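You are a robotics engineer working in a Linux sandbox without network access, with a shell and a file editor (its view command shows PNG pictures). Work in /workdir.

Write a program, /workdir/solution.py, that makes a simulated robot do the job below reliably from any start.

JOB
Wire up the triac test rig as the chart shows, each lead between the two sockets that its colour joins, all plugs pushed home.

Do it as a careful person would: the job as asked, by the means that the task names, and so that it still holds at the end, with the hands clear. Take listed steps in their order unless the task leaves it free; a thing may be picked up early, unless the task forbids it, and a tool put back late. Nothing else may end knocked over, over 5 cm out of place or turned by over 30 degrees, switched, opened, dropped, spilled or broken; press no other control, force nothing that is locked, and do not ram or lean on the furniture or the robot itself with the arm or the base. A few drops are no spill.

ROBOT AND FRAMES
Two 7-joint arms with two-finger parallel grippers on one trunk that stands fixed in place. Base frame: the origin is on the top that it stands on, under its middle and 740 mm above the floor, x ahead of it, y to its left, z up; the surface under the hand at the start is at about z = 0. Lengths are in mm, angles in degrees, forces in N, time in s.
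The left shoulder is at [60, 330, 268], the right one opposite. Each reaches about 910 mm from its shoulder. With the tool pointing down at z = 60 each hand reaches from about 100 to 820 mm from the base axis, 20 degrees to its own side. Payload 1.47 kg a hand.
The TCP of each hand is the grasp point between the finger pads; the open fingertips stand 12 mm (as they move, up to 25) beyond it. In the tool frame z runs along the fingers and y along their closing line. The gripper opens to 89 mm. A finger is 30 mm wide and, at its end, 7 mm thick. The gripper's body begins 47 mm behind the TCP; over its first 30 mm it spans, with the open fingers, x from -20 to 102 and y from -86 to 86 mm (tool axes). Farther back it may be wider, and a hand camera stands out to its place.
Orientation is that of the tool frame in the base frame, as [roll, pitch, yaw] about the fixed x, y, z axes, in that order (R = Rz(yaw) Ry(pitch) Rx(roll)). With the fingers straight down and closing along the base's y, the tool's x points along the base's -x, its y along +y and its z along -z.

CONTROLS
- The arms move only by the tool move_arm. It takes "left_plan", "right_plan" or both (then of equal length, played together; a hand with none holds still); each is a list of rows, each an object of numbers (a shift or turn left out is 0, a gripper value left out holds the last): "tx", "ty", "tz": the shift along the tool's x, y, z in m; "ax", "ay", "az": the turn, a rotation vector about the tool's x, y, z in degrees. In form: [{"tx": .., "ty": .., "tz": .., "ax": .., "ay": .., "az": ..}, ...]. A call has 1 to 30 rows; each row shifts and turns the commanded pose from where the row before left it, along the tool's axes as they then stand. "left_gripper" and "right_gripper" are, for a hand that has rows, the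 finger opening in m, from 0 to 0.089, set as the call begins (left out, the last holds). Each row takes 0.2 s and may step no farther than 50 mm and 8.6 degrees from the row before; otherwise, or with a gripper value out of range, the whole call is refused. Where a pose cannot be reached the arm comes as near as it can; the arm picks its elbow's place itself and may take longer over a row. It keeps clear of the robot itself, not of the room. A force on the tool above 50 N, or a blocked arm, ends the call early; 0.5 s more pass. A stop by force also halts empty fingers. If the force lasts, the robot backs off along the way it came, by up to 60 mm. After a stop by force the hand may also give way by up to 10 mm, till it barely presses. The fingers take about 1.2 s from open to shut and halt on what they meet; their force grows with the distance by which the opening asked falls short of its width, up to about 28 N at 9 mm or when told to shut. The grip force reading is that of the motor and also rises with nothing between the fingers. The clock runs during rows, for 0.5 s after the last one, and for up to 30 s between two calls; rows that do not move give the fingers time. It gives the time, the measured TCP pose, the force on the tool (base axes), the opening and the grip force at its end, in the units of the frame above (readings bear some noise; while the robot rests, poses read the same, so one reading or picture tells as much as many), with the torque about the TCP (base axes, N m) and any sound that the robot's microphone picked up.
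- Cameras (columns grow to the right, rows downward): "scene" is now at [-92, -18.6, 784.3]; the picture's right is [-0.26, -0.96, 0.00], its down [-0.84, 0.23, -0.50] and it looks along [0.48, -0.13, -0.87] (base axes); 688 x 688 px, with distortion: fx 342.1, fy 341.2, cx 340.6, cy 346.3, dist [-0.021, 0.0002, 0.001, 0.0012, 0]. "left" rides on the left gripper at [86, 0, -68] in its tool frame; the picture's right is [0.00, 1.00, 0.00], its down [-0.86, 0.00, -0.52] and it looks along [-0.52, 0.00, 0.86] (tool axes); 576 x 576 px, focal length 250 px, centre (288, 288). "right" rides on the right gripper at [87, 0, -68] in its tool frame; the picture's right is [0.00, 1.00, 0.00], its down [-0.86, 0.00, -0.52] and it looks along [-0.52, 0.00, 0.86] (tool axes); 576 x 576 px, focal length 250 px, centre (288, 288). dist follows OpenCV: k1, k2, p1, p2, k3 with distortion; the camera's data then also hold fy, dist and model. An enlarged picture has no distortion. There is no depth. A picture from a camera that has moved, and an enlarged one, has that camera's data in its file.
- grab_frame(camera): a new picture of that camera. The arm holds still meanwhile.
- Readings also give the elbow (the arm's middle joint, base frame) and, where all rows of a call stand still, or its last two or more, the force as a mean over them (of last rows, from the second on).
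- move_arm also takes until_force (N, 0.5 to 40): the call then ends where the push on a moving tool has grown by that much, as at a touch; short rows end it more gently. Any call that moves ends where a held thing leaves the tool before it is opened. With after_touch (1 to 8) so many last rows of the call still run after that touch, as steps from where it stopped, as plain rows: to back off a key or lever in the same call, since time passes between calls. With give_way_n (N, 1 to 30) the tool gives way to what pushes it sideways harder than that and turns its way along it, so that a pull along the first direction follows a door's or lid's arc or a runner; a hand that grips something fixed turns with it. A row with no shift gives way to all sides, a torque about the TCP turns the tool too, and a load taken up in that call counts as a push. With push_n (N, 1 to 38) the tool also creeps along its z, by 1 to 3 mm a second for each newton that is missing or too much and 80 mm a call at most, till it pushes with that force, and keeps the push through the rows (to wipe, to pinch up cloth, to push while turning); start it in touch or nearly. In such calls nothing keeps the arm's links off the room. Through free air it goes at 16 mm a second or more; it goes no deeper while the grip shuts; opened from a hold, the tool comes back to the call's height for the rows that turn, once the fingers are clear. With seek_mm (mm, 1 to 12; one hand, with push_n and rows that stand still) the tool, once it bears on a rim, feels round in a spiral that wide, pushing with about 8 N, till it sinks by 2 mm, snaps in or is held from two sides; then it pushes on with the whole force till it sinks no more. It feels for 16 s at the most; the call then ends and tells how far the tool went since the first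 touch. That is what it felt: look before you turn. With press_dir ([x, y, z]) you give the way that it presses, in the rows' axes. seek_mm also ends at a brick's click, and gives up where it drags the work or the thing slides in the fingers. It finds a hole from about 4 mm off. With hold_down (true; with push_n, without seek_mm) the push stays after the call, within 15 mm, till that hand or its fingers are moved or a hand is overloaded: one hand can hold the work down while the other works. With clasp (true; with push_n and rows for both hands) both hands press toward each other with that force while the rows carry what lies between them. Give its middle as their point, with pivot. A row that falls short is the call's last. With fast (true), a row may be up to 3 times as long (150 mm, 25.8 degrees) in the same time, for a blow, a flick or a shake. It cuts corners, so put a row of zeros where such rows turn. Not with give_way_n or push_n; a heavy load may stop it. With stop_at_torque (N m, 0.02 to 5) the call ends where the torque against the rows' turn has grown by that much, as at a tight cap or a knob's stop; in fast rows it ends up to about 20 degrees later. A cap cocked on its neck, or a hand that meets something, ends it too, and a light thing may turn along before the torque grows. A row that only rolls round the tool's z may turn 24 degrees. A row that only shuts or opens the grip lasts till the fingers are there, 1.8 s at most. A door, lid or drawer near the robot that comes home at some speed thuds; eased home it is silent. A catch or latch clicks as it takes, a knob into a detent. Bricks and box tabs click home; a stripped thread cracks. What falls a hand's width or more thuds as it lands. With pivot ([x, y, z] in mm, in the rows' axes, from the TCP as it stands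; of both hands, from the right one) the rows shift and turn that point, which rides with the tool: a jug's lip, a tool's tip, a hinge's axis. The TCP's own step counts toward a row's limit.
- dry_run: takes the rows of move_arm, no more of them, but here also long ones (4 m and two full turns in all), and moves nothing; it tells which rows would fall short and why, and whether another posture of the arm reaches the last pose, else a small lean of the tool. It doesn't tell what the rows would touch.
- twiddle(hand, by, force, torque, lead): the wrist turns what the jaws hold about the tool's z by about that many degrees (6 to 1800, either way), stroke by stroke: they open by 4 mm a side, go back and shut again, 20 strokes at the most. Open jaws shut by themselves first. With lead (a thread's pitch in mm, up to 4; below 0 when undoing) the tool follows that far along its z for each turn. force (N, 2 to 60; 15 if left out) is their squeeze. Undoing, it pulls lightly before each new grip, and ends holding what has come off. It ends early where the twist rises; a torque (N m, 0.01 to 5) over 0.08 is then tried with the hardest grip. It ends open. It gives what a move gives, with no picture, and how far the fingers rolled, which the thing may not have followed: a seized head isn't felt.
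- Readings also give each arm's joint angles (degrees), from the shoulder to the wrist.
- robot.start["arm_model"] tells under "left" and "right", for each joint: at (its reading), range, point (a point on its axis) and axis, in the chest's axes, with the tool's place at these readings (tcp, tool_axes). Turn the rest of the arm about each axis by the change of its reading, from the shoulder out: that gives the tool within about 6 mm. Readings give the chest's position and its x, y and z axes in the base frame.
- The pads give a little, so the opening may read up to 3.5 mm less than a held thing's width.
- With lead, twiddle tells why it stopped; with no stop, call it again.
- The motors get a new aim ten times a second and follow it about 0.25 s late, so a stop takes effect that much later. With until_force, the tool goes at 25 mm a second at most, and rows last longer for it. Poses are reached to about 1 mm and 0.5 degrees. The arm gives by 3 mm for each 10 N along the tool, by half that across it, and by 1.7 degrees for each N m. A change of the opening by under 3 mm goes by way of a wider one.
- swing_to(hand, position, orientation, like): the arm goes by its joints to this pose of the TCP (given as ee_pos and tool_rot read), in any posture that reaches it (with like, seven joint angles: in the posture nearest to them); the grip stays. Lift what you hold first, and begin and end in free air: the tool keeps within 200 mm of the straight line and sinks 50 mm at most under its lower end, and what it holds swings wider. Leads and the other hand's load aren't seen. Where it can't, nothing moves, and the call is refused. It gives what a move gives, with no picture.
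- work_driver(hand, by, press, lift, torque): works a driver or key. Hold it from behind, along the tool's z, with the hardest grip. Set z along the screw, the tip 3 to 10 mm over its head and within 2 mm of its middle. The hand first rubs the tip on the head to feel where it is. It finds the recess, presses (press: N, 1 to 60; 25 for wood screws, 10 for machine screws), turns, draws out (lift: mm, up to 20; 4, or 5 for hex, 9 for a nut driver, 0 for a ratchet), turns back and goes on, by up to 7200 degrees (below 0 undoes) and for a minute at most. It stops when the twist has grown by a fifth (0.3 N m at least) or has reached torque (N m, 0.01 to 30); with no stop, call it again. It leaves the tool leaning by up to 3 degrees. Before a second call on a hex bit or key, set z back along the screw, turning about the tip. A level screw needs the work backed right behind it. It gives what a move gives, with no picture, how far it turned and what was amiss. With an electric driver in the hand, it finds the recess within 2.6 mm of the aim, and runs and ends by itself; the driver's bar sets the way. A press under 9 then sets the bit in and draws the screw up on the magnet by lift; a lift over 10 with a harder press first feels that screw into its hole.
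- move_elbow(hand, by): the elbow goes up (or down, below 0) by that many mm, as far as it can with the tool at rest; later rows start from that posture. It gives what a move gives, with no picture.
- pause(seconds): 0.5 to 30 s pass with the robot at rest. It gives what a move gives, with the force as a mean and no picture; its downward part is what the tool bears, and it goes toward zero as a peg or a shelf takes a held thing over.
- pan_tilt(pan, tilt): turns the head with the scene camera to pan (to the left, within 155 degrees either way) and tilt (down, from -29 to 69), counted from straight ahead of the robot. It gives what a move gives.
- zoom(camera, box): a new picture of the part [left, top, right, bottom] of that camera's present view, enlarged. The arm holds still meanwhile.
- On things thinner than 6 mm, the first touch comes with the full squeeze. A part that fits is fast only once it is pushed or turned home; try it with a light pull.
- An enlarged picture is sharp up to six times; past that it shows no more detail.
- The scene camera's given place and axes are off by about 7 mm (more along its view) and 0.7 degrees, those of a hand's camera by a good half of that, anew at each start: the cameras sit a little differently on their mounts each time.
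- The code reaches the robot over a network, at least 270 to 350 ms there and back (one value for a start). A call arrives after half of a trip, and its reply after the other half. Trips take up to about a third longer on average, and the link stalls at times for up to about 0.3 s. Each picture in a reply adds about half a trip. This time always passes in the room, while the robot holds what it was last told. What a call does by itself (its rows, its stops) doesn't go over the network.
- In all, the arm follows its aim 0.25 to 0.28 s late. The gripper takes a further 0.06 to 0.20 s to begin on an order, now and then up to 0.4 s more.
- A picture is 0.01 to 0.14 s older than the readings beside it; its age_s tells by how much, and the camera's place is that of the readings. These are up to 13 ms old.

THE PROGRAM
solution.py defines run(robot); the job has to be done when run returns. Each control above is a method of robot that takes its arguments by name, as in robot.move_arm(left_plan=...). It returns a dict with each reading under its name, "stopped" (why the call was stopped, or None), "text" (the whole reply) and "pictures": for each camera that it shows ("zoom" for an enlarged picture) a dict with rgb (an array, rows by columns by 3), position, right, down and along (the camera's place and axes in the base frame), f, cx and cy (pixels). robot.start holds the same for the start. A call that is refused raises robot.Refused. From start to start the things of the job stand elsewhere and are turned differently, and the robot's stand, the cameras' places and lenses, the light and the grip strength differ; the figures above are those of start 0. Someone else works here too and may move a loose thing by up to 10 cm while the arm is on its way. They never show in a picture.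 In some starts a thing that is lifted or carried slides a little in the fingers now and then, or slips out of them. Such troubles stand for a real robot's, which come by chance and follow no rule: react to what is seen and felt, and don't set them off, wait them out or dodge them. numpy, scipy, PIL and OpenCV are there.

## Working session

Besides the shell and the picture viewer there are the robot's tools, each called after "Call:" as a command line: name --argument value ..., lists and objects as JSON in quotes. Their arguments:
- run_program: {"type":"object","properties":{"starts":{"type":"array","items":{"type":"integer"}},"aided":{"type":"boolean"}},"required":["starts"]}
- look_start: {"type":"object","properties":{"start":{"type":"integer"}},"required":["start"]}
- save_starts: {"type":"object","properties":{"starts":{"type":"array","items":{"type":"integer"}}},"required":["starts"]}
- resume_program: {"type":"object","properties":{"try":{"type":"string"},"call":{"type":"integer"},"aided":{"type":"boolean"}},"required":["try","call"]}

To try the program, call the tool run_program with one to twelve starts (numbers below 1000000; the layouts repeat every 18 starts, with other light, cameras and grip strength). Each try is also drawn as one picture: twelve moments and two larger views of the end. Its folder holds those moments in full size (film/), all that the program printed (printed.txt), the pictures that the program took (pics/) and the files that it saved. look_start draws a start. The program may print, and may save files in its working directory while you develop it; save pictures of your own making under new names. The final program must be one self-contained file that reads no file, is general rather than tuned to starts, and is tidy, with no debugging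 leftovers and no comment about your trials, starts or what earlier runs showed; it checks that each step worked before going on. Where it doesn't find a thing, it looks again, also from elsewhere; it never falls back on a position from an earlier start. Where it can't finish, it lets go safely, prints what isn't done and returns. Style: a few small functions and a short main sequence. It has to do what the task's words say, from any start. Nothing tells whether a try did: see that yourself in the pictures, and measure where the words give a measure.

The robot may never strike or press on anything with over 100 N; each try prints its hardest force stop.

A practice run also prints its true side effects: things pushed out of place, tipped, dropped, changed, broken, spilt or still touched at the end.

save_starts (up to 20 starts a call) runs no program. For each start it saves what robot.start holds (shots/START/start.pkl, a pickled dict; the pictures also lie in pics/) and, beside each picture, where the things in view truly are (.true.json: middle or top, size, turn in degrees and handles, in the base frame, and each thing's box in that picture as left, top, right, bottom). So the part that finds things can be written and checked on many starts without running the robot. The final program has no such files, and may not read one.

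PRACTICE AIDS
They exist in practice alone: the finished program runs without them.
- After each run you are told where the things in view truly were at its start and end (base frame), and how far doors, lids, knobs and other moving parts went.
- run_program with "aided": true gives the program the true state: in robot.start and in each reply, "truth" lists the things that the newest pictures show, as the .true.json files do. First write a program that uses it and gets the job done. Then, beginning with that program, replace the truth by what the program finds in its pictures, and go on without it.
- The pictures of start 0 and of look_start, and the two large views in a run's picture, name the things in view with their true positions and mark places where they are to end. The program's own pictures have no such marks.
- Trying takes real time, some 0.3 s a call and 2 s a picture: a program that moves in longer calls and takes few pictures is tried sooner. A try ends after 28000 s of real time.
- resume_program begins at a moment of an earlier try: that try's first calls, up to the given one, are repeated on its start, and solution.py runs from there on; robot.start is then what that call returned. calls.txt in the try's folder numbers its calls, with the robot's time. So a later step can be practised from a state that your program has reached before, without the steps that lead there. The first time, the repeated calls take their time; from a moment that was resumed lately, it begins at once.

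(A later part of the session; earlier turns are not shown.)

```bash
cd /workdir; cat src/a_geom.py src/b_arm.py
```

```text
"""Wire up the triac test rig as its chart shows. Lengths in mm, angles in degrees, forces in N."""
from collections import namedtuple
from contextlib import suppress
from functools import cached_property
from itertools import islice, product

import cv2
import numpy as np
from scipy import ndimage
from scipy.optimize import least_squares, linear_sum_assignment
from scipy.spatial.transform import Rotation
from scipy.special import expit

X, Y, Z = np.eye(3)
DOWN = np.diag([-1.0, 1.0, -1.0])

Pose = namedtuple("Pose", "at axes")
Box = namedtuple("Box", "at axes half")


class Setback(Exception):
    """A step did not work out; the caller makes things safe and tries again."""


# ---------------------------------------------------------------- geometry

def unit(v):
    return v / np.linalg.norm(v, axis=-1, keepdims=True)


def length(v):
    return float(np.linalg.norm(v))


def heading_of(v):
    return float(np.degrees(np.arctan2(v[1], v[0])))


def spin(vector):
    """Rotation matrix of a rotation vector in radians."""
    return cv2.Rodrigues(np.asarray(vector, float))[0]


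def turn(axis, degrees):
    return spin(axis * np.radians(degrees))


def twist(axes):
    """Rotation vector, in radians, of a rotation matrix."""
    return cv2.Rodrigues(axes)[0].ravel()


def shifted(pose, by):
    return Pose(pose.at + by, pose.axes)


def compose(frame, pose):
    """A pose given in a frame, in the axes that the frame is given in."""
    return Pose(frame.at + frame.axes @ pose.at, frame.axes @ pose.axes)


def backed(pose, by):
    """A tool's pose drawn back along its fingers."""
    return shifted(pose, -by * pose.axes[:, 2])


def raised(pose, height):
    return shifted(pose, (height - pose.at[2]) * Z)


def orbited(pose, spot, axis, degrees):
    return compose(Pose(spot, turn(axis, degrees)), shifted(pose, -spot))


def between(start, way, step=40.0, swing=8.0):
    """Poses along straight lines from start through way, at most step mm and swing degrees apart."""
    poses = []
    for goal in way:
        shift, roll = goal.at - start.at, twist(start.axes.T @ goal.axes)
        n = int(max(length(shift) / step, np.degrees(length(roll)) / swing)) + 1
        poses += [Pose(start.at + shift * k / n, start.axes @ spin(roll * k / n)) for k in range(1, n + 1)]
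        start = goal
    return poses


def gaps(points, boxes):
    """Signed distance of each point to the nearest box."""
    nearest = np.full(points.shape[:-1], 1e4)
    for box in boxes:
        d = np.abs((points - box.at) @ box.axes) - box.half
        nearest = np.minimum(nearest, np.linalg.norm(np.maximum(d, 0), axis=-1) + np.minimum(d.max(-1), 0))
    return nearest


# ---------------------------------------------------------------- the robot's body

# The right arm with all joints at zero, from its shoulder; the left arm is its mirror image.
SHOULDER = np.array([60.0, -330.0, 268.0])
JOINTS = np.array([[0, 0, 0], [0, 0, 0], [0, 0, 293], [52.5, 0, 293], [-25, 0, 635.5], [-25, 0, 635.5],
                   [-101, 0, 732.5]])
TCP = Pose(np.array([-101, 0, 882.3]), np.diag([-1.0, -1.0, 1.0]))
LOW = np.array([-172, -110, -172, 5, -172, -90, -172])
HIGH = np.array([172, 112, 172, 172, 172, 170, 172])
# Balls that cover the arm: link, x, y, z, radius.
ARM_BALLS = np.array([
    [0, 0, 0, -10, 66], [1, 0, 52, 0, 60], [1, 0, 50, 70, 58], [1, 0, 15, 140, 56], [2, 5, 0, 215, 56],
    [2, 52, -20, 293, 58], [3, 52, 15, 293, 56], [3, 52, -78, 293, 62], [3, 25, -75, 350, 54], [3, -20, -55, 395, 52], [3, -25, 10, 395, 54],
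    [3, -25, -5, 465, 48], [4, -25, -8, 530, 48], [4, -25, -40, 585, 48], [4, -25, -45, 635, 47],
    [5, -25, 10, 635, 48], [5, -95, 0, 625, 50], [5, -101, 0, 680, 48], [6, -101, 0, 735, 44]], float)
FOREARM = 12


def hand_balls(opening):
    """Balls that cover the hand, in tool axes: x, y, z, radius."""
    balls = [(90, 0, -82, 25), (60, 0, -105, 14), (-43, 0, -92, 18), (-43, 0, -110, 18)]
    balls += [(5, y, z, 28) for y in (-27, 0, 27) for z in (-73, -105)]
    balls += [(x, y, -56, 11) for x in (-13, 23) for y in (-44, -22, 0, 22, 44)]
    for s in (-1, 1):
        y = opening / 2
        balls += [(x, s * (y + 3.5), z, 4) for x in (-11.5, 0, 11.5) for z in (22, 13)]
        balls += [(x, s * (y + 6), z, 7) for x in (-8.5, 8.5) for z in (4, -8)]
        balls += [(0, s * (y + dy), z, 15) for dy, z in ((10, -22), (25, -33), (38, -44))]
    return np.array(balls, float)


def apart(balls, others):
    """Least gap between two sets of balls, posture by posture."""
    d = np.linalg.norm(balls[:, :, None, :3] - others[:, None, :, :3], axis=-1)
    return (d - balls[:, :, None, 3] - others[:, None, :, 3]).min()


COLUMN = np.array([(60, -330, z, 62) for z in (20, 80, 140, 200)], float)
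POLE = [Box(np.array([-70.0, 0, 430]), turn(Y, -10.5), np.array([22, 22, 360])),
        Box(np.array([0.0, 0, 65]), np.eye(3), np.array([52, 40, 70]))]
CAMERA = np.array([86.0, 0, -68])
CAMERA_AXES = np.array([[0, 1, 0], [-0.857, 0, -0.516], [-0.516, 0, 0.857]])
OPEN = 26.0
REST = {"left": np.array([5.0, -25, 0, 100, 0, 105, -150]), "right": np.array([-45.0, -22, 32, 55, 12, 115, 150])}


class Arm:
    """One arm: its model, its readings and its moves."""

    def __init__(self, cell, side):
        self.cell, self.side = cell, side
        self.mirror = np.array([1, 1 if side == "right" else -1, 1])
        self.joint_axes = [Y if i % 2 else Z * self.mirror[1] for i in range(7)]
        self.camera_fix, self.white = np.zeros(6), 1.0
        self.load = None  # the colour and the hold of the plug in the hand

    def read(self, name):
        return np.array(self.cell.reply[f"{self.side}_{name}"], float)

    @property
    def pose(self):
        return Pose(self.read("ee_pos"), Rotation.from_euler("xyz", self.read("tool_rot"), True).as_matrix())

    @property
    def joints(self):
        return self.read("joint angles")

    def links(self, q):
        """Origin and axes of each link, and the tool's pose."""
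        at, axes, frames = SHOULDER * self.mirror, np.eye(3), []
        for point, axis, angle in zip(JOINTS, self.joint_axes, q):
            turned = axes @ turn(axis, angle)
            at, axes = at + (axes - turned) @ point, turned
            frames.append(Pose(at, axes))
        return frames, Pose(at + axes @ TCP.at, axes @ TCP.axes)

    def solve(self, q, goal, rounds=6):
        """The posture that takes the tool to goal with the least joint motion from q, or None."""
        for _ in range(rounds):
            frames, tool = self.links(q)
            miss = np.r_[(goal.at - tool.at) / 1000, twist(goal.axes @ tool.axes.T)]
            if length(miss) < 1e-3:
                return q
            axes = np.array([f.axes @ a for f, a in zip(frames, self.joint_axes)])
            levers = np.array([tool.at - f.at - f.axes @ p for f, p in zip(frames, JOINTS)]) / 1000
            jac = np.c_[np.cross(axes, levers), axes].T
            step = jac.T @ np.linalg.solve(jac @ jac.T + 1e-4 * np.eye(6), miss)
            q = q + np.degrees(step) * min(1.0, 0.5 / np.abs(step).max())
        return None

    def balls(self, q, opening):
        """The balls of arm and hand in a posture, in the base frame."""
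        frames, tool = self.links(q)
        arm = [frames[int(b[0])].at + frames[int(b[0])].axes @ (b[1:4] * self.mirror) for b in ARM_BALLS]
        hand = hand_balls(opening)
        return np.c_[np.r_[arm, tool.at + hand[:, :3] @ tool.axes.T], np.r_[ARM_BALLS[:, 4], hand[:, 3]]]

    def room(self, postures, opening=OPEN, beside=None):
        """The least spare room in these postures, with the other arm at rest or in the posture beside."""
        if any(q is None or (q < LOW).any() or (q > HIGH).any() for q in postures):
            return -1e3
        balls = np.array([self.balls(q, opening) for q in postures])
        other = self.cell.other(self)
        bodies = np.r_[other.balls(REST[other.side] if beside is None else beside, OPEN), COLUMN * np.r_[other.mirror, 1]]
        own = np.concatenate([balls[:, :5], np.tile(COLUMN * np.r_[self.mirror, 1], (len(balls), 1, 1))], 1)
        spare = gaps(balls[..., :3], self.cell.obstacles()) - balls[..., 3]
        return min(spare[:, :len(ARM_BALLS)].min() - 8, apart(balls, bodies[None]) - 20,
                   apart(balls[:, FOREARM:], own) - 15, 25 if spare.min() > 0 else spare.min())

    def follow(self, q, way):
        """The postures that the arm will pass through from q along way; None where it falls short."""
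        postures = []
        for goal in between(self.links(q)[1], way, 25, 10):
            q = self.solve(q, goal)
            postures.append(q)
            if q is None:
                break
        return postures

    def postures(self, goal):
        """Postures that reach goal with room to spare, the most comfortable first."""
        reach = (goal.at - 250 * goal.axes[:, 2]) * self.mirror - SHOULDER
        found = []
        for swivel in (0, -25, 25, -50, 50, -75, 75):
            q = np.array([np.degrees(np.arctan2(reach[1], reach[0])) + swivel, length(reach[:2]) / 8 - 50,
                          -swivel, 105, 0, 70, 0])
            rest = self.links(q)[1].axes.T @ goal.axes
            q[6] = self.mirror[1] * np.degrees(np.arctan2(rest[1, 0] - rest[0, 1], rest[0, 0] + rest[1, 1]))
            q = self.solve(q, goal, 30)
            if q is not None:
                q = (q + 180) % 360 - 180
                room = self.room([q])
                if room > 0:
                    found.append((abs(q[2]) + abs(q[4]) / 2 + 3 * max(abs(q[6]) - 150, 0) - 4 * room, q))
        return [q for _, q in sorted(found, key=lambda item: item[0])]

    def entries(self, way, opening=OPEN):
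        """First and last postures of the ways in which the arm can follow these poses."""
        paths = ([q] + self.follow(q, way[1:]) for q in self.postures(way[0]))
        return list(islice(((path[0], path[-1]) for path in paths if self.room(path, opening) > 0), 2))

    def can_swing(self, start, goal):
        beside = self.cell.other(self).joints
        return self.room(np.linspace(start, goal, 14)[1:], OPEN, beside) > min(0, self.room([start], OPEN, beside) - 1)

    def swing(self, postures):
        """Go by the joints to the first of the postures that can be reached, if need be by way of rest."""
        for vias, q in product(([], [REST[self.side]]), postures):
            stops = [self.joints] + vias + [q]
            if all(self.can_swing(a, b) for a, b in zip(stops, stops[1:])) and all(map(self.swing_to, stops[1:])):
                return
        raise Setback(f"the {self.side} arm finds no way")

    def swing_to(self, q):
        if np.abs(q - self.joints).max() < 2:
            return True
        goal = self.links(q)[1]
        angles = Rotation.from_matrix(goal.axes).as_euler("xyz", True)
        try:
            self.cell.call("swing_to", hand=self.side, position=goal.at.tolist(), orientation=angles.tolist(),
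                           like=np.asarray(q, float).tolist())
        except Setback:
            return False
        return True

    def rest(self):
        self.swing([REST[self.side]])

    def reach(self, goals):
        """Swing to the first of the tool's poses that can be reached, with the other arm out of the way."""
        for postures in filter(None, map(self.postures, goals)):
            with suppress(Setback):
                self.cell.other(self).rest()
                return self.swing(postures)
        raise Setback(f"the {self.side} arm cannot get there")

    def play(self, rows, **options):
        """Run rows and tell whether they ran to their end; a stop that was not asked for is a setback."""
        for k in range(0, len(rows), 30):
            stopped = self.cell.call("move_arm", **{f"{self.side}_plan": rows[k:k + 30]}, **options)["stopped"]
            if stopped and not options:
                raise Setback(f"the {self.side} arm was stopped: {stopped}")
            if stopped:
                return False
        return True

    def move(self, *way, step=36.0, **options):
        """Move the tool along straight lines, easing into the last pose."""
        here, rows = self.pose, []
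        poses = between(here, way, step)
        poses[-1:] = between(([here] + poses)[-2], poses[-1:], step / 2.5, 4)
        for pose in poses:
            row = np.r_[(pose.at - here.at) @ here.axes / 1000, np.degrees(twist(here.axes.T @ pose.axes))]
            rows.append(dict(zip(("tx", "ty", "tz", "ax", "ay", "az"), row.tolist())))
            here = pose
        return self.play(rows + [{}], **options)

    def grip(self, opening):
        self.play([{}], **{f"{self.side}_gripper": opening / 1000})

    def holds(self):
        return 2.5 < self.read("opening") < 30 and self.read("gripper_force") > 10

    def snap(self, spot, half):
        """A picture from the hand's camera, enlarged to half mm round a spot."""
        self.play([{}])
        at, axes = self.pose
        eye = dict(zip(("right", "down", "along"), CAMERA_AXES @ axes.T), position=at + axes @ CAMERA,
                   f=250.0, cx=288, cy=288)
        picture = self.cell.zoom(self.side, View(eye, self.camera_fix), 576, spot, half)
        return View(picture, self.camera_fix, white=self.white)


def looking(spot, distance, yaws=(0, 30, -30, 60), leans=(0, 15, -15, 30), tilt=0):
    """Poses of the tool that have the spot in the middle of the camera's free view."""
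    for lean, yaw in product(leans, yaws):
        axes = turn(Z, yaw) @ turn(Y, lean) @ turn(X, tilt) @ DOWN
        yield Pose(spot - axes @ (CAMERA + distance * np.array([-0.17, 0, 0.98])), axes)
```

```bash
cd /workdir; cat src/c_view.py src/d_cell.py src/e_plug.py
```

```text
# ---------------------------------------------------------------- pictures

# Hues are log(red / green) and log(blue / green), with the rig's panel taken as white.
HUES = {"red": (0.96, 0.01), "yellow": (0.21, -1.24), "green": (-0.82, -0.51), "blue": (-0.45, 0.64),
        "purple": (0.54, 0.86)}
BLACK_HUE, TABLE_HUE = np.array([-0.02, 0.06]), np.array([-0.15, 0.15])
COLOURS = [*HUES, "black"]


class View:
    """A picture with its camera; fix is the camera's error, as a shift and a turn in its own axes."""

    def __init__(self, picture, fix=np.zeros(6), on_hand=True, white=1.0):
        self.picture, self.on_hand, self.white = picture, on_hand, white
        self.f, self.middle = picture["f"], np.array([picture["cx"], picture["cy"]]) - 0.5
        self.correct(fix)

    def correct(self, fix):
        axes = np.array([self.picture[k] for k in ("right", "down", "along")], float).T
        self.at, self.axes = self.picture["position"] + axes @ fix[:3], axes @ spin(np.radians(fix[3:]))

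    def slopes(self, points):
        d = (points - self.at) @ self.axes
        return d[..., :2] / np.maximum(d[..., 2:], 1.0)

    def sees(self, points):
        """Whether the points are in the picture and clear of the hand's own fingers."""
        slopes = self.slopes(points)
        pixels = slopes * self.f + self.middle
        inside = ((pixels > 1) & (pixels < self.picture["rgb"].shape[0] - 2)).all(-1)
        return inside & (slopes[..., 1] < 0.06) if self.on_hand else inside

    def sample(self, image, points):
        """The image's values at points given as rows by columns by 3."""
        pixels = (self.slopes(points) * self.f + self.middle).astype(np.float32)
        return cv2.remap(image, pixels, None, cv2.INTER_LINEAR, borderMode=cv2.BORDER_REPLICATE)

    def colours(self, points):
        return self.sample(self.picture["rgb"], points).astype(np.float32)

    @cached_property
    def likeness(self):
        """How much each pixel looks like each lead's colour and like the table, from 0 to 1."""
        rgb = cv2.GaussianBlur(self.picture["rgb"].astype(np.float32), (0, 0), 0.9) / self.white + 0.01
        hue = np.log(rgb[..., ::2] / rgb[..., 1:2])
        maps = {"table": ramp(np.linalg.norm(hue - TABLE_HUE, axis=-1), 0.14, 0.07)}
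        tint = hue - TABLE_HUE / 2
        strength = np.linalg.norm(tint, axis=-1)
        for colour, pure in HUES.items():
            pure = pure - TABLE_HUE / 2
            along = tint @ unit(pure)
            maps[colour] = ramp(along / length(pure), 0.25, 0.65) * ramp(along / (strength + 1e-6), 0.82, 0.92)
        bright = rgb.max(-1)
        around = cv2.morphologyEx(bright, cv2.MORPH_CLOSE, np.ones((int(40 * self.f / self.at[2]) | 1,) * 2, np.uint8))
        bluish = np.maximum((hue - BLACK_HUE) @ unit(TABLE_HUE - BLACK_HUE), 0)
        maps["black"] = ramp(bright / around + 1.6 * bluish, 0.7, 0.52) * ramp(strength, 0.33, 0.23)
        maps["table"] *= 1 - maps["black"]
        return {name: image.astype(np.float32) for name, image in maps.items()}

    def like(self, name, points):
        return self.sample(self.likeness[name], points) * self.sees(points)


def ramp(value, zero, one):
    return np.clip((value - zero) / (one - zero), 0, 1)


def sheet(middle, up, left, half, pitch):
    """Points over a flat patch, laid out like a picture of it."""
    rows, columns = (np.arange(h, -h, -pitch) for h in half)
    return middle + rows[:, None, None] * up + columns[None, :, None] * left


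def disc(diameter):
    n = int(diameter) | 1
    return cv2.getStructuringElement(cv2.MORPH_ELLIPSE, (n, n))


def round_marks(view, points, diameter):
    """The middles of the round dark or coloured marks on a pale flat patch."""
    pitch = length(points[0, 1] - points[0, 0])
    size = diameter / pitch
    grey = cv2.GaussianBlur(view.colours(points).min(-1), (0, 0), 0.6 / pitch)
    paper = cv2.morphologyEx(grey, cv2.MORPH_CLOSE, np.ones((int(size * 1.7) | 1,) * 2, np.uint8))
    ink = ndimage.binary_fill_holes(grey < 0.62 * paper) if diameter < 20 else grey < 0.62 * paper
    ink = cv2.morphologyEx((ink & view.sees(points)).astype(np.uint8), cv2.MORPH_OPEN, disc(size * 0.6))
    _, _, stats, middles = cv2.connectedComponentsWithStats(ink)
    good = (np.abs(np.log(stats[:, 2:4] / size)) < 0.35).all(1)
    down, across = points[1, 0] - points[0, 0], points[0, 1] - points[0, 0]
    return points[0, 0] + middles[good, 1:] * down + middles[good, :1] * across


def two_rows(marks, up, left, pitch):
    """The twelve marks that stand like the sockets, the back row first and from the left; or None."""
    terms = np.array([(1, row, column) for row in (0, 1) for column in range(6)], float)
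    best, least = None, 0.08 * pitch
    for first, last in product(marks, marks):
        step = (last - first) / 5
        if not (0.8 < length(step) / pitch < 1.25 and -step @ left > 0.7 * length(step)):
            continue
        back = np.cross(np.cross(up, left), step)
        chosen = terms @ [first, -1.95 * back, step]
        for _ in range(2):
            found = marks[np.linalg.norm(chosen[:, None] - marks, axis=-1).argmin(1)]
            chosen = terms @ np.linalg.lstsq(terms, found, rcond=None)[0]
        miss = np.linalg.norm(chosen - found, axis=1).max()
        if miss < least and 1.6 < length(found[6] - found[0]) / length(step) < 2.3:
            best, least = found, miss
    return best


# ---------------------------------------------------------------- the work place

PANEL = 48.0
SOCKETS = np.array([(u, v, 0.0) for u in (35, -40) for v in (95, 57, 19, -19, -57, -95)])
CHART_LEAN, CHART_ROWS = 30.0, np.repeat([163.5, 88.5], 6)
CELL = 2.0
FLOOR = sheet(np.array([370.0, -130, 2]), X, Y, (350, 640), CELL)


class Cell:
    """The robot and all that it has learnt about its work place."""

    def __init__(self, robot):
        self.robot, self.reply = robot, robot.start
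        self.left, self.right = Arm(self, "left"), Arm(self, "right")
        self.head = robot.start["pictures"]["scene"]
        self.wall, self.rig, self.chart = -1e3, None, None
        self.wiring = {}   # colour: its two sockets
        self.plugged = {}  # socket: the pose of the plug in it
        self.hints = {colour: [] for colour in COLOURS}
        self.covered = np.ones(FLOOR.shape[:2], bool)
        self.traces = {colour: ~self.covered for colour in COLOURS}
        self.reachable = {}
        self.chance = np.random.default_rng(0)

    def other(self, arm):
        return self.right if arm is self.left else self.left

    def call(self, name, **arguments):
        try:
            self.reply = {**self.reply, **getattr(self.robot, name)(**arguments)}
        except self.robot.Refused as why:
            raise Setback(f"{name} was refused: {why}") from why
        return self.reply

    def zoom(self, camera, view, size, spot, half):
        ring = spot + half * np.array([turn(Z, angle) @ X for angle in range(0, 360, 30)])
        pixels = np.clip(view.slopes(ring) * view.f + view.middle, 0, size)
        reach = max(np.ptp(pixels, axis=0).max() / 2, size / 12)
        middle = np.clip((pixels.min(0) + pixels.max(0)) / 2, reach, size - reach)
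        box = np.rint(np.r_[middle - reach, middle + reach]).astype(int).tolist()
        return self.call("zoom", camera=camera, box=box)["pictures"]["zoom"]

    def head_view(self, spot, half):
        return View(self.zoom("scene", View(self.head), len(self.head["rgb"]), spot, half), on_hand=False)

    def on_rig(self, points):
        return self.rig.at + np.asarray(points, float) @ self.rig.axes.T

    def socket(self, number):
        return self.on_rig(SOCKETS[number])

    def empty(self, colour):
        return [number for number in self.wiring[colour] if number not in self.plugged]

    def anchor(self, colour):
        """Where the lead is plugged in with one end, or None."""
        return next((self.socket(number) for number in self.wiring[colour] if number in self.plugged), None)

    def obstacles(self):
        big = np.full(3, 2000.0)
        boxes = [Box(at, np.eye(3), big) for at in (-2000 * Z, (self.wall - 2000) * Y, 2720 * X)] + POLE
        if self.rig:
            parts = [((0, 0, -24), (106, 121, 24)), ((90, 0, 0), (16, 121, 13)), ((-82, -38, 0), (14, 24, 13))]
            parts += [(SOCKETS[number] + 18 * Z, (6.5, 6.5, 19)) for number in self.plugged]
            boxes += [Box(self.on_rig(at), self.rig.axes, np.array(half)) for at, half in parts]
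        return boxes + [self.chart] * bool(self.chart)


def find_wall(view):
    """Where the table ends at the wall on the right: the sharpest step from bluish to pale."""
    points = sheet(np.array([350.0, -600, 0]), X, Y, (250, 230), 2.0)
    colours = view.colours(points) + 4
    blueness = np.ma.array(np.log(colours[..., 2] / colours[..., 0]), mask=~view.sees(points))
    steps = np.ma.convolve(np.ma.median(blueness, 0), np.repeat([-1.0, 1.0], 8), "same")
    return points[0, 10 + steps[10:-10].argmax(), 1]


def see_sockets(view, middle, half, pitch):
    return two_rows(round_marks(view, sheet(middle, X, Y, half, pitch), 17.5), X, Y, 38.0)


def rows_pose(marks):
    """The middle of twelve marks, and level axes with y along their rows."""
    left = SOCKETS[:, 1] @ marks
    return Pose(marks.mean(0), turn(Z, np.degrees(np.arctan2(-left[0], left[1]))))


def panel_white(cell, view):
    return np.median(view.colours(sheet(cell.rig.at, X, Y, (60, 100), 4)), (0, 1))


def calibrate(sightings, rig, rig_known):
    """Fit a camera's error, and the rig's pose unless it is known, to (view, sockets seen) pairs."""
    seen = [view.slopes(sockets) for view, sockets in sightings]

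    def moved(p):
        return Pose(rig.at + np.r_[p[6:8], 0], rig.axes @ turn(Z, p[8]))

    def misses(p):
        at, axes = moved(p)
        for view, _ in sightings:
            view.correct(p[:6])
        rays = [(view.slopes(at + SOCKETS @ axes.T) - s).ravel() / 0.001 for (view, _), s in zip(sightings, seen)]
        return np.concatenate(rays + [p[:6] / [5, 5, 12, 0.6, 0.6, 0.6], p[6:] / (0.001 if rig_known else 50)])

    fit = least_squares(misses, np.zeros(9))
    misses(fit.x)
    return fit.x[:6], moved(fit.x)


def read_chart(cell, view, dots):
    """Note where the chart stands and which two sockets each colour joins on it."""
    rays = dots - view.at
    dots = view.at + rays * ((CHART_ROWS - view.at[2]) / rays[:, 2])[:, None]
    at, axes = rows_pose(dots)
    axes = axes @ turn(Y, CHART_LEAN)
    cell.chart = Box(at + axes @ [40, -62.5, 8], axes, np.array([45, 218, 162]))
    patch = sheet(np.zeros(3), axes[:, 2], axes[:, 1], (7, 7), 1.0)
    rgb = np.array([np.median(view.colours(dot + patch), (0, 1)) for dot in dots]) / panel_white(cell, view) + 0.01
    hues = np.log(rgb[:, ::2] / rgb[:, 1:2])
    wanted = np.repeat([*HUES.values(), BLACK_HUE], 2, axis=0)
    _, sockets = linear_sum_assignment(np.linalg.norm(wanted[:, None] - hues, axis=-1) ** 2)
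    cell.wiring = dict(zip(COLOURS, np.sort(sockets.reshape(6, 2)).tolist()))


def find_rig_and_chart(cell):
    """Find both with the head's camera; where that fails, turn the head and look again."""
    up = turn(Y, CHART_LEAN) @ Z
    for pan, tilt in product((-15, -30, 0), (58, 48)):
        view = cell.head_view(np.array([520.0, -100, 80]), 430)
        sockets = see_sockets(view, np.array([380.0, -160, PANEL]), (220, 340), 1.0)
        dots = two_rows(round_marks(view, sheet(np.array([590.0, -100, 125]), up, Y, (260, 420), 1.5), 24), up, Y, 45)
        if sockets is not None and dots is not None:
            cell.rig = compose(rows_pose(sockets), Pose(-SOCKETS.mean(0), np.eye(3)))
            return read_chart(cell, view, dots)
        cell.call("pan_tilt", pan=pan, tilt=tilt)
        cell.head = cell.call("grab_frame", camera="scene")["pictures"]["scene"]
    raise Setback("the rig and its chart are not to be seen")


def adjust_camera(cell, arm):
    """See the sockets from several sides: that tells the camera's error and, the first time, the rig's exact pose."""
    sightings, spot = [], cell.rig.at
    for poses in (looking(spot, 330, tilt=20), looking(spot, 190), looking(spot, 280, tilt=-22),
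                  looking(spot, 280, (90, 60, 30, 0), (35, 25))):
        with suppress(Setback):
            arm.reach(poses)
            view = arm.snap(spot, 130)
            sockets = see_sockets(view, spot, (110, 150), 0.5)
            sightings += [(view, sockets)] * (sockets is not None)
    if len(sightings) < 2:
        raise Setback(f"the {arm.side} camera does not see the sockets")
    arm.camera_fix, cell.rig = calibrate(sightings, cell.rig, rig_known=arm is cell.right)
    arm.white = panel_white(cell, sightings[0][0])


# ---------------------------------------------------------------- plugs

# A plug's pose: the middle of its body, x along the pin, y level.
SHOULDER_X, TIP_X = 14.0, 30.0
# Body, relief and the start of the cable as rounded boxes: middle, half sizes, rounding.
PLUG_PARTS = [(0.3 * X, np.array([11.5, 4, 4]), 2.0), (-14 * X, 1.5 * X, 3.1), (-19 * X, 2 * X, 2.3), (-24 * X, 3 * X, 1.7)]
CROSS = 28 * np.array([X, -X, Y, -Y])


def plug_pose(p):
    """From x, y, z, heading and dip."""
    return Pose(np.array(p[:3], float), turn(Z, p[3]) @ turn(Y, p[4]))


def plug_template(heading):
    """Weights that answer to a plug's body with its cable behind it and nothing in front or beside it."""
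    along, across = np.moveaxis((sheet(np.zeros(3), X, Y, (33, 33), 1.5) @ turn(Z, heading))[..., :2], -1, 0)
    across = np.abs(across)
    zones = [(1.0, (np.abs(along) < 13) & (across < 5)), (0.25, (np.abs(along + 21) < 6) & (across < 2.2)),
             (-0.4, (np.abs(along) < 14) & (np.abs(across - 12) < 2.5)), (-0.4, (np.abs(along - 22) < 4) & (across < 6)),
             (-0.3, (np.abs(along + 24) < 4) & (np.abs(across - 8) < 2.5))]
    return sum(weight * zone / zone.sum() for weight, zone in zones).astype(np.float32)


HEADINGS = np.arange(0, 360, 12)
TEMPLATES = [plug_template(heading) for heading in HEADINGS]


def plug_spots(view, colour, spot, half):
    """Places and headings, at the height of a plug on the table, where the view shows something like a plug."""
    points = sheet(spot * [1, 1, 0] + 6 * Z, X, Y, (half, half), 1.5)
    image = view.like(colour, points).astype(np.float32)
    scores = np.array([cv2.filter2D(image, -1, t, borderType=cv2.BORDER_CONSTANT) for t in TEMPLATES])
    best = scores.max(0)
    peaks = np.argwhere((best > 0.72) & (best == ndimage.maximum_filter(best, 11)))
    peaks = sorted(peaks.tolist(), key=lambda peak: -best[tuple(peak)])[:8]
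    return [(points[r, c], HEADINGS[scores[:, r, c].argmax()]) for r, c in peaks]


def outside(plug, origin, rays):
    """How far each ray passes from the plug; below zero it hits it."""
    d = rays @ plug.axes
    j, k = [1, 2, 0], [2, 0, 1]
    width = np.hypot(d[:, j], d[:, k]) + 1e-9
    nearest = 1e3
    for middle, half, rounding in PLUG_PARTS:
        o = (origin - plug.at) @ plug.axes - middle
        miss = np.abs(o[j] * d[:, k] - o[k] * d[:, j]) - half[j] * np.abs(d[:, k]) - half[k] * np.abs(d[:, j])
        nearest = np.minimum(nearest, (miss / width).max(1) - rounding)
    return nearest


class Outline:
    """What some views show of one colour round a place, to be matched by a plug's outline."""

    def __init__(self, views, colour, plug):
        self.sights = []
        for view in views:
            ray = unit(plug.at - view.at)
            side = unit(np.cross(ray, view.axes[:, 1]))
            points = sheet(plug.at, side, np.cross(ray, side), (36, 36), 0.8)
            rays = unit(points - view.at)
            hidden = np.max([view.like(other, points) for other in HUES if other != colour], 0) > 0.5
            near = outside(plug, view.at, rays.reshape(-1, 3)).reshape(hidden.shape) < 8
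            used = view.sees(points) & ~hidden & near
            self.sights.append((view.at, rays[used], view.like(colour, points)[used]))

    def misses(self, p, soft=0.4):
        """p holds x, y, z, heading, dip, and how far the colour spreads beyond the true edge."""
        plug = plug_pose(p)
        return np.concatenate([expit((p[5] - outside(plug, origin, rays)) / soft) - seen
                               for origin, rays, seen in self.sights] + [[(p[5] - 0.5) * 3]])

    def fit(self, p, free, soft=0.4):
        """p with those numbers adjusted that free lists."""
        def filled(values):
            return np.array([values[free.index(k)] if k in free else p[k] for k in range(6)], float)

        fit = least_squares(lambda values: self.misses(filled(values), soft), np.array(p, float)[free],
                            x_scale=np.array([1, 1, 1, 3, 3, 0.3])[free], max_nfev=10, ftol=2e-3)
        return filled(fit.x)

    def match(self, p):
        """In the worst view: the colour's share inside the outline less its share just outside."""
        shares = []
        for origin, rays, seen in self.sights:
            gap = outside(plug_pose(p), origin, rays) - p[5]
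            inner, rim = gap < -0.7, (gap > 1) & (gap < 4)
            shares.append(seen[inner].sum() / max(inner.sum(), 420) - seen[rim].sum() / max(rim.sum(), 1))
        return min(shares)


def rough_plug(views, colour, at, heading):
    """A plug's numbers, roughly, from where the first view shows it and how high the second one puts it."""
    ray = (views[0].at - at) / (views[0].at - at)[2]
    places = [at + ray * height for height in range(0, 90, 3)]
    inner = sheet(np.zeros(3), turn(Z, heading) @ X, turn(Z, heading) @ Y, (13, 5), 2.0)
    at = max(places, key=lambda place: views[1].like(colour, place + inner).mean() - place[2] / 500)
    p = [*at, heading, 0, 0.5]
    return Outline(views, colour, plug_pose(p)).fit(p, [0, 1, 2, 3], 1.0)


def looks_wired(views, colour, plug):
    """Whether a thin cable of the plug's colour leaves its tail."""
    tail = sheet(plug.at - 25 * plug.axes[:, 0], plug.axes[:, 0], plug.axes[:, 1], (5, 8), 1.0)
    return any(view.like(colour, tail).max(1).mean() > 0.4 for view in views)
```

```bash
cd /workdir; cat src/f_look.py src/g_plan.py
```

```text
# ---------------------------------------------------------------- looking for plugs

Plug = namedtuple("Plug", "colour numbers pose views crowding")
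SIGHT = 190.0


def stations(cell):
    """Places to look at that together cover the table within reach."""
    x, y, _ = cell.rig.at
    side = max(cell.wall + 130, y - 260)
    places = [(280, side), (480, side), (180, cell.wall + 150), (x - 160, y), (260, y + 250), (260, 240), (460, y + 260),
              (x, y), (480, 240), (140, 100), (x + 150, y), (330, 380)]
    return [np.array([*place, 0.0]) for place in places]


def note_floor(cell, views):
    """Keep where the views show bare table, and where each colour."""
    seen = np.any([view.sees(FLOOR) for view in views], 0)
    cell.covered[seen] = np.all([view.like("table", FLOOR) < 0.4 for view in views], 0)[seen]
    for colour, trace in cell.traces.items():
        trace[seen] = np.any([view.like(colour, FLOOR) > 0.4 for view in views], 0)[seen]


def glance(cell, spot):
    """Look down at a place with the nearer hand and note what may be plugs there. Gives the arm and its view."""
    arms = [cell.left, cell.right] if spot[1] > min(cell.rig.at[1] - 30, -200) else [cell.right, cell.left]
    for arm in arms:
        with suppress(Setback):
            arm.reach(looking(spot, 330))
            view = arm.snap(spot, SIGHT)
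            note_floor(cell, [view])
            for colour in filter(cell.empty, COLOURS):
                unseen = [hint for hint in cell.hints[colour] if not view.sees(hint[0] + CROSS).all()]
                cell.hints[colour] = plug_spots(view, colour, spot, SIGHT + 60) + unseen
            return arm, view
    raise Setback("no hand can look there")


def settle(cell, colour, views, p):
    """The plug that fits the views near the numbers p, taken as flat unless it clearly is not; or None."""
    outline = Outline(views, colour, plug_pose(p))
    p = outline.fit(p, [0, 1, 2, 3, 4, 5])
    flat = outline.fit([*p[:2], 6 + PANEL * (p[2] > PANEL - 10), p[3], 0, p[5]], [0, 1, 3, 5])
    if np.sum(outline.misses(flat) ** 2) < np.sum(outline.misses(p) ** 2) + 7 * len(views):
        p = flat
    pose = plug_pose(p)
    if outline.match(p) < 0.72 or gaps(pose.at, cell.obstacles()) < 0 or not looks_wired(views, colour, pose):
        return None
    beside = sheet(pose.at, pose.axes[:, 0], pose.axes[:, 1], (14, 18), 1.0)[:, np.r_[:8, 29:36]]
    crowding = np.mean(np.min([np.max([view.like(c, beside) for c in COLOURS], 0) for view in views], 0))
    return Plug(colour, p, pose, views, crowding)


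def inspect(cell, colour, spot):
    """The loose plugs of a colour near a place, measured from two sides."""
    arm, first = glance(cell, spot)
    hints = [hint for hint in cell.hints[colour] if first.sees(hint[0] + CROSS).all()]
    if not hints:
        return []
    at, heading = min(hints, key=lambda hint: length(hint[0] - spot))
    along = turn(Z, heading) @ X
    away = np.sign(np.cross(along, Z) @ (at - cell.rig.at))
    arm.reach(orbited(shifted(arm.pose, (at - spot) * [1, 1, 0]), at, axis, angle * away)
              for axis in (along, np.cross(along, Z)) for angle in (22, -22, 14, -14))
    views = [first, arm.snap(at, SIGHT - 40)]
    note_floor(cell, views)
    plugs = []
    for at, heading in hints:
        plug = views[1].sees(at + CROSS).all() and settle(cell, colour, views, rough_plug(views, colour, at, heading))
        if plug and all(length(plug.pose.at - other.pose.at) > 9 for other in plugs):
            plugs.append(plug)
    return sorted(plugs, key=lambda plug: plug.crowding)


def find(cell, colour):
    """The loose plugs of a colour: looked for where they were last seen or laid, then everywhere."""
    tried, anchor = [], cell.anchor(colour)
    while True:
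        places = [at * [1, 1, 0] for at, _ in cell.hints[colour]] + stations(cell)
        places = [at for at in places if all(length(at - old) > 70 for old in tried)
                  and (anchor is None or length(at - anchor) < TETHER + 120)]
        if not places:
            raise Setback(f"no loose {colour} plug is to be seen")
        tried.append(places[0])
        with suppress(Setback):
            plugs = inspect(cell, colour, places[0])
            if plugs:
                return plugs


# ---------------------------------------------------------------- planning

Hold = namedtuple("Hold", "pose opening")
Plan = namedtuple("Plan", "arm plug hold posture delivery")
Delivery = namedtuple("Delivery", "way goal socket trailing")
TETHER, LUMP = 255.0, 18.0


def holding(lean, flip=0, skew=0, lift=1.0):
    """The tool's pose in a plug's frame: leaning toward the cable, the pads' lowest corner lift above the plug's bed."""
    axes = turn(Z, skew) @ turn(Y, -lean) @ turn(Z, 180 + flip) @ DOWN
    cos, sin = np.cos(np.radians(lean)), np.sin(np.radians(lean))
    tips = np.array([np.sign(lean) * (12 - 15 * cos), 0, lift - 6 + 15 * abs(sin)])
    return Hold(Pose(tips - 25.5 * axes[:, 2], axes), OPEN + abs(skew) * 0.4)


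def plugging_holds(lift):
    return [holding(lean, lift=lift) for lean in (51, 44, 38)]


def moving_holds(lift):
    ways = product((0, 20, -20, 35, -35), (25, 0, 45, -20), (0, 180))
    return [holding(lean, flip, skew, lift) for skew, lean, flip in ways]


def floor_room(covered):
    """A function that tells how far points are from anything that covers the table."""
    distances = cv2.distanceTransform((~covered).astype(np.uint8), cv2.DIST_L2, 5) * CELL

    def room(points):
        cells = (FLOOR[0, 0, :2] - points[..., :2]) / CELL
        return ndimage.map_coordinates(distances, np.moveaxis(cells, -1, 0), order=1)
    return room


def lumps_but(cell, plug):
    """The room to what covers the table, leaving out cables and this plug."""
    covered = cell.covered & (gaps(FLOOR, [Box(plug.at * [1, 1, 0], plug.axes, np.array([22, 10, 30]))]) > 0)
    return floor_room(cv2.morphologyEx(covered.astype(np.uint8), cv2.MORPH_OPEN, disc(5)) > 0)


def hand_room(boxes, tool, opening, lumps=None):
    """The hand's least gap to boxes and lumps; tool.at may hold many places."""
    balls = hand_balls(opening)
    at, radius = tool.at[..., None, :] + balls[:, :3] @ tool.axes.T, balls[:, 3]
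    room = gaps(at, boxes) - radius
    if lumps:
        room = np.minimum(room, np.hypot(lumps(at), np.maximum(at[..., 2] - LUMP, 0)) - radius)
    return room.min(-1)


def approach(grasp):
    return [shifted(backed(grasp, 90), 70 * Z), backed(grasp, 90), grasp]


def hang(held):
    """How far below a hoisted plug the lead's other pin hangs."""
    return 320 + 52 * held.axes[2, 0]


def lifting(plug, tethered):
    return [shifted(plug, 35 * Z)] + [raised(plug, hang(plug) + 65)] * (not tethered)


def resting_places(cell, sockets, anchor=None):
    """Poses for a plug on the table, the roomiest first, where the left hand can take it for one of the sockets."""
    hold = holding(51 if min(sockets) < 6 else 42)
    cables, lumps, boxes = floor_room(cell.covered), lumps_but(cell, cell.rig), cell.obstacles()[1:]
    grid, scored = sheet(np.array([290.0, -20, 6]), X, Y, (160, 270), 15).reshape(-1, 3), []
    for heading in range(150, 391, 30):
        axes = turn(Z, heading)
        bed = grid[:, None] + np.outer([20, 0, -20], axes[:, 0])
        slack = 99 if anchor is None else TETHER - 35 - np.linalg.norm((grid - 35 * axes[:, 0] - anchor)[:, :2], axis=1)
        spares = np.broadcast_arrays(lumps(bed).min(1) - 20, slack, cables(bed).min(1))
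        usable = (spares[0] > 0) & (spares[1] > 0)
        spares = [spare[usable] for spare in spares] + [hand_room(boxes, compose(Pose(grid[usable], axes), hold.pose), OPEN, lumps)]
        scores = np.minimum(np.array(spares).T, [25, 60, 25, 14]) @ [1, 0.6, 0.8, 2.5] - abs(heading - 225) / 10
        scores += cell.chance.uniform(0, 5, len(scores)) - np.linalg.norm(grid[usable] - cell.rig.at, axis=1) / 20
        scored += [(score, at, heading) for score, at, room in zip(scores, grid[usable], spares[3]) if room > 2]
    given = []
    for _, at, heading in sorted(scored, key=lambda item: -item[0]):
        if all(length(at - old) > 40 or heading != way for old, way in given):
            given.append((at, heading))
            if cell.left.entries(approach(compose(plug_pose([*at, heading, 0]), hold.pose))):
                yield plug_pose([*at, heading, 0])


def laying(heading, dip, trailing):
    """Poses of a hoisted plug, turned so, that lay the lead's other plug down as wished."""
    held = plug_pose([*(trailing.at + 30 * trailing.axes[:, 0] + 52 * turn(Z, heading) @ X), heading, dip])
    touch = raised(held, hang(held))
    return [shifted(touch, 65 * Z), touch, shifted(touch, -70 * trailing.axes[:, 0] - 110 * Z)]


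def plug_ins(cell, colour, start):
    """Ways for a lifted plug into one of its sockets."""
    empty = cell.empty(colour)
    for number in empty:
        socket, others = cell.socket(number), [other for other in empty if other != number]
        homes = [plug_pose([*(socket + SHOULDER_X * Z), heading, 90]) for heading in (180, 155, 205, 130, 105)]
        if not others:
            for home in homes:
                high = raised(home, 155)
                yield Delivery([shifted(high, 0.6 * (start.at - high.at) * [1, 1, 0]), high], home, number, None)
        for trailing in islice(resting_places(cell, others, socket), 4) if others else []:
            for home, turned in product(homes, ((180, 60), (230, 30))):
                yield Delivery(laying(*turned, trailing) + [raised(home, 108)], home, number, trailing)


def lay_downs(cell, colour, start):
    """Ways for a lifted plug to a place from which it can be plugged in."""
    anchor, room = cell.anchor(colour), floor_room(cell.covered)
    for goal in islice(resting_places(cell, cell.empty(colour), anchor), 14):
        heading = heading_of(goal.axes[:, 0])
        if anchor is None:
            ring = [goal.at - 170 * turn(Z, angle) @ goal.axes[:, 0] for angle in range(-100, 101, 20)]
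            for at in sorted(ring, key=lambda at: -room(at + 1.5 * CROSS).mean())[:2]:
                trailing = plug_pose([*at, heading_of(at - goal.at), 0])
                yield Delivery(laying(heading, 0, trailing) + [raised(goal, 60)], goal, None, trailing)
        else:
            way = [raised(Pose((2 * start.at + goal.at) / 3, start.axes), 125), raised(goal, 90), raised(goal, 50)]
            yield Delivery(way, goal, None, None)


def leaving(tool):
    return [backed(tool, 35), shifted(backed(tool, 45), 90 * Z)]


def deliverable(arm, q, hold, deliveries):
    """The first delivery that the arm can make from a posture with this hold, or None."""
    boxes, postures = arm.cell.obstacles(), {(): q}
    for delivery in deliveries:
        way = [compose(pose, hold.pose) for pose in delivery.way + [delivery.goal]]
        if hand_room(boxes, way[-1], OPEN) < 0:
            continue
        key = ()
        for pose in way + leaving(way[-1]):
            before, key = postures[key], key + (pose.at.tobytes(), pose.axes.tobytes())
            if key not in postures:
                path = arm.follow(before, [pose])
                postures[key] = path[-1] if arm.room(path) > 0 else None
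            if postures[key] is None:
                break
        else:
            return delivery
    return None


def plan_with(cell, arm, plugs, holds, deliveries):
    """The first way for this arm to take one of the plugs and deliver it, or None."""
    boxes = cell.obstacles()
    for plug in plugs:
        lumps, options = lumps_but(cell, plug.pose), None
        for hold in holds(4.5 if plug.crowding > 0.02 else 1.0):
            grasp = compose(plug.pose, hold.pose)
            if hand_room(boxes, grasp, hold.opening, lumps) < 0:
                continue
            lifts = [compose(pose, hold.pose) for pose in lifting(plug.pose, cell.anchor(plug.colour) is not None)]
            for first, last in arm.entries(approach(grasp) + lifts, hold.opening):
                options = list(deliveries(cell, plug.colour, plug.pose)) if options is None else options
                delivery = deliverable(arm, last, hold, options)
                if delivery:
                    return Plan(arm, plug, hold, first, delivery)
    return None


def make_plan(cell, plugs):
    """Plug one of the plugs in if it lies well for that; otherwise move it to where it does."""
    level = [plug for plug in plugs if abs(plug.numbers[4]) < 12 and plug.crowding < 0.15]
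    arms = [cell.left, cell.right] if plugs[0].pose.at[1] > -200 else [cell.right, cell.left]
    tries = [(cell.left, level, plugging_holds, plug_ins)] + [(arm, plugs, moving_holds, lay_downs) for arm in arms]
    for arm, *choices in tries:
        plan = plan_with(cell, arm, *choices)
        if plan:
            return plan
    raise Setback(f"no hand can take a {plugs[0].colour} plug")
```

```bash
cd /workdir; cat src/h_act.py src/i_main.py; ls runs; ls runs/014_start0 | head -5
```

```text
# ---------------------------------------------------------------- handling

def take(cell, plan):
    """Check from close by that the plug still lies there, grip it and lift it."""
    arm, plug, hold = plan.arm, plan.plug, plan.hold
    cell.other(arm).rest()
    arm.grip(hold.opening)
    arm.swing([plan.posture])
    arm.move(backed(compose(plug.pose, hold.pose), 90))
    plug = settle(cell, plug.colour, plug.views + [arm.snap(plug.pose.at, 50)], plug.numbers)
    if not plug:
        raise Setback("the plug is no longer where it was seen")
    grasp = compose(plug.pose, hold.pose)
    arm.move(backed(grasp, 22))
    if not arm.move(grasp, until_force=5):
        arm.move(backed(arm.pose, 1.5))
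    short = (arm.pose.at - grasp.at) @ plug.pose.axes * [1, 0, 1]
    if short[2] > 5:
        raise Setback("the fingers met something on their way to the plug")
    arm.grip(0)
    if not arm.holds():
        raise Setback("the fingers closed on nothing")
    arm.load = plug.colour, Hold(shifted(hold.pose, short), hold.opening)
    hoist(cell, arm, plug)


def hoist(cell, arm, plug):
    """Lift the plug, and with it the whole lead unless it is plugged in; pull it free if it is caught."""
    tethered = cell.anchor(plug.colour) is not None
    way = [compose(pose, arm.load[1].pose) for pose in lifting(plug.pose, tethered)]
    free = arm.move(*way, until_force=6)
    near = np.linalg.norm(FLOOR - plug.pose.at, axis=-1) < 260
    cell.covered &= ~(ndimage.binary_dilation(cell.traces[plug.colour], iterations=3) & near)
    cell.covered &= gaps(FLOOR, [Box(*plug.pose, np.array([34, 12, 8]))]) > 0
    if not free:
        if arm.holds() and not tethered:
            arm.move(way[-1], until_force=30)
        raise Setback("the lead was caught")


def carry(cell, arm, delivery):
    colour, hold = arm.load
    cell.hints[colour] = [(pose.at, 0) for pose in (delivery.goal, delivery.trailing) if pose][delivery.socket is not None:]
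    way = [compose(pose, hold.pose) for pose in delivery.way]
    if delivery.trailing:
        arm.move(way[0])
        cell.call("pause", seconds=2)
        arm.move(*way[1:3], step=14)
        way = way[3:]
    arm.move(*way, step=25)
    return compose(delivery.goal, hold.pose)


def let_go(arm):
    arm.grip(max(OPEN - 2, arm.read("opening") + 10))
    arm.load = None
    arm.move(*leaving(arm.pose), step=20)


def lay_down(cell, arm, delivery):
    goal = carry(cell, arm, delivery)
    arm.move(shifted(goal, 15 * Z))
    arm.move(goal, until_force=3)
    let_go(arm)


def push_home(cell, arm, home, seek):
    """Feel the pin into the socket and push; tells whether it snapped home."""
    arm.move(shifted(home, 28 * Z))
    arm.move(shifted(home, 18 * Z), until_force=3)
    arm.play([{}, {}], push_n=16, seek_mm=seek, press_dir=(-Z @ arm.pose.axes).tolist())
    return "snap" in cell.reply["text"]


def plug_in(cell, arm, delivery):
    if abs(arm.read("opening") - 11.8) > 2:
        raise Setback("the plug does not sit well in the fingers")
    home = carry(cell, arm, delivery)
    for seek in (6, 11):
        if push_home(cell, arm, home, seek):
            cell.plugged[delivery.socket] = arm.pose
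            return let_go(arm)
        arm.move(shifted(arm.pose, 25 * Z), step=10)
    arm.move(compose(delivery.way[-1], arm.load[1].pose))
    raise Setback("the plug does not go into its socket")


def make_safe(cell, arm):
    """After a setback: lay down what the hand holds, and take the hand up and away."""
    with suppress(Setback):
        if arm.load and arm.holds():
            colour, hold = arm.load
            held = compose(arm.pose, Pose(-hold.pose.at @ hold.pose.axes, hold.pose.axes.T))
            delivery = deliverable(arm, arm.joints, hold, lay_downs(cell, colour, held))
            if delivery:
                return lay_down(cell, arm, delivery)
    with suppress(Setback):
        if arm.holds():
            arm.move(raised(arm.pose, 20), until_force=3)
        if arm.holds() or arm.pose.at[2] < 130:
            let_go(arm)
    arm.load = None


# ---------------------------------------------------------------- the job

def survey(cell):
    """Learn where the wall, the rig, the chart and the leads are, and adjust the hands' cameras."""
    first = cell.robot.start["pictures"]["right"]
    cell.wall = find_wall(View(first)) + 10
    cell.call("move_arm", left_plan=[{}], right_plan=[{}], left_gripper=OPEN / 1000, right_gripper=OPEN / 1000)
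    cell.left.rest()
    cell.right.rest()
    find_rig_and_chart(cell)
    adjust_camera(cell, cell.left)
    for spot in stations(cell)[3:6]:
        glance(cell, spot)
    adjust_camera(cell, cell.right)
    cell.wall = find_wall(View(first, cell.right.camera_fix)) + 4
    glance(cell, stations(cell)[0])


def advance(cell, colour):
    """One step for a lead: plug one of its ends in, or move it to where that can be done."""
    plan = make_plan(cell, find(cell, colour))
    try:
        take(cell, plan)
        (lay_down if plan.delivery.socket is None else plug_in)(cell, plan.arm, plan.delivery)
    except Setback:
        make_safe(cell, plan.arm)
        raise


def wire_up(cell):
    """Lead by lead, the back row first; a lead that gives trouble waits till the others have had their turn."""
    order = sorted(COLOURS, key=lambda colour: [number // 6 for number in cell.wiring[colour]])
    for _, colour in product(range(4), order):
        setbacks = 0
        for _ in range(8):
            if not cell.empty(colour) or setbacks > 2:
                break
            try:
                advance(cell, colour)
            except Setback as why:
                print(f"{colour} lead: {why}")
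                setbacks += 1


def run(robot):
    cell = Cell(robot)
    try:
        survey(cell)
        wire_up(cell)
    except Setback as why:
        print(f"Giving up: {why}")
    for arm in (cell.left, cell.right):
        with suppress(Setback):
            arm.rest()
    undone = [colour for colour in COLOURS if not cell.wiring or cell.empty(colour)]
    print(f"Not done: the {', '.join(undone)} lead." if undone else "All leads are plugged in.")
002_start1
003_start0
004_start1
005_start1
006_start0
007_start0
008_start0
009_start0
010_start1
010_start19
011_start1
011_start2
012_start0
012_start1
012_start2
012_start3
012_start4
012_start5
012_start6
012_start7
012_start8
013_start10
013_start11
013_start12
013_start13
013_start14
013_start15
013_start16
013_start17
013_start9
014_start0
014_start4
014_start5
015_start0
015_start1
015_start13
015_start14
015_start17
015_start3
015_start7
015_start8
calls.txt
film
film.png
log.txt
pics
```

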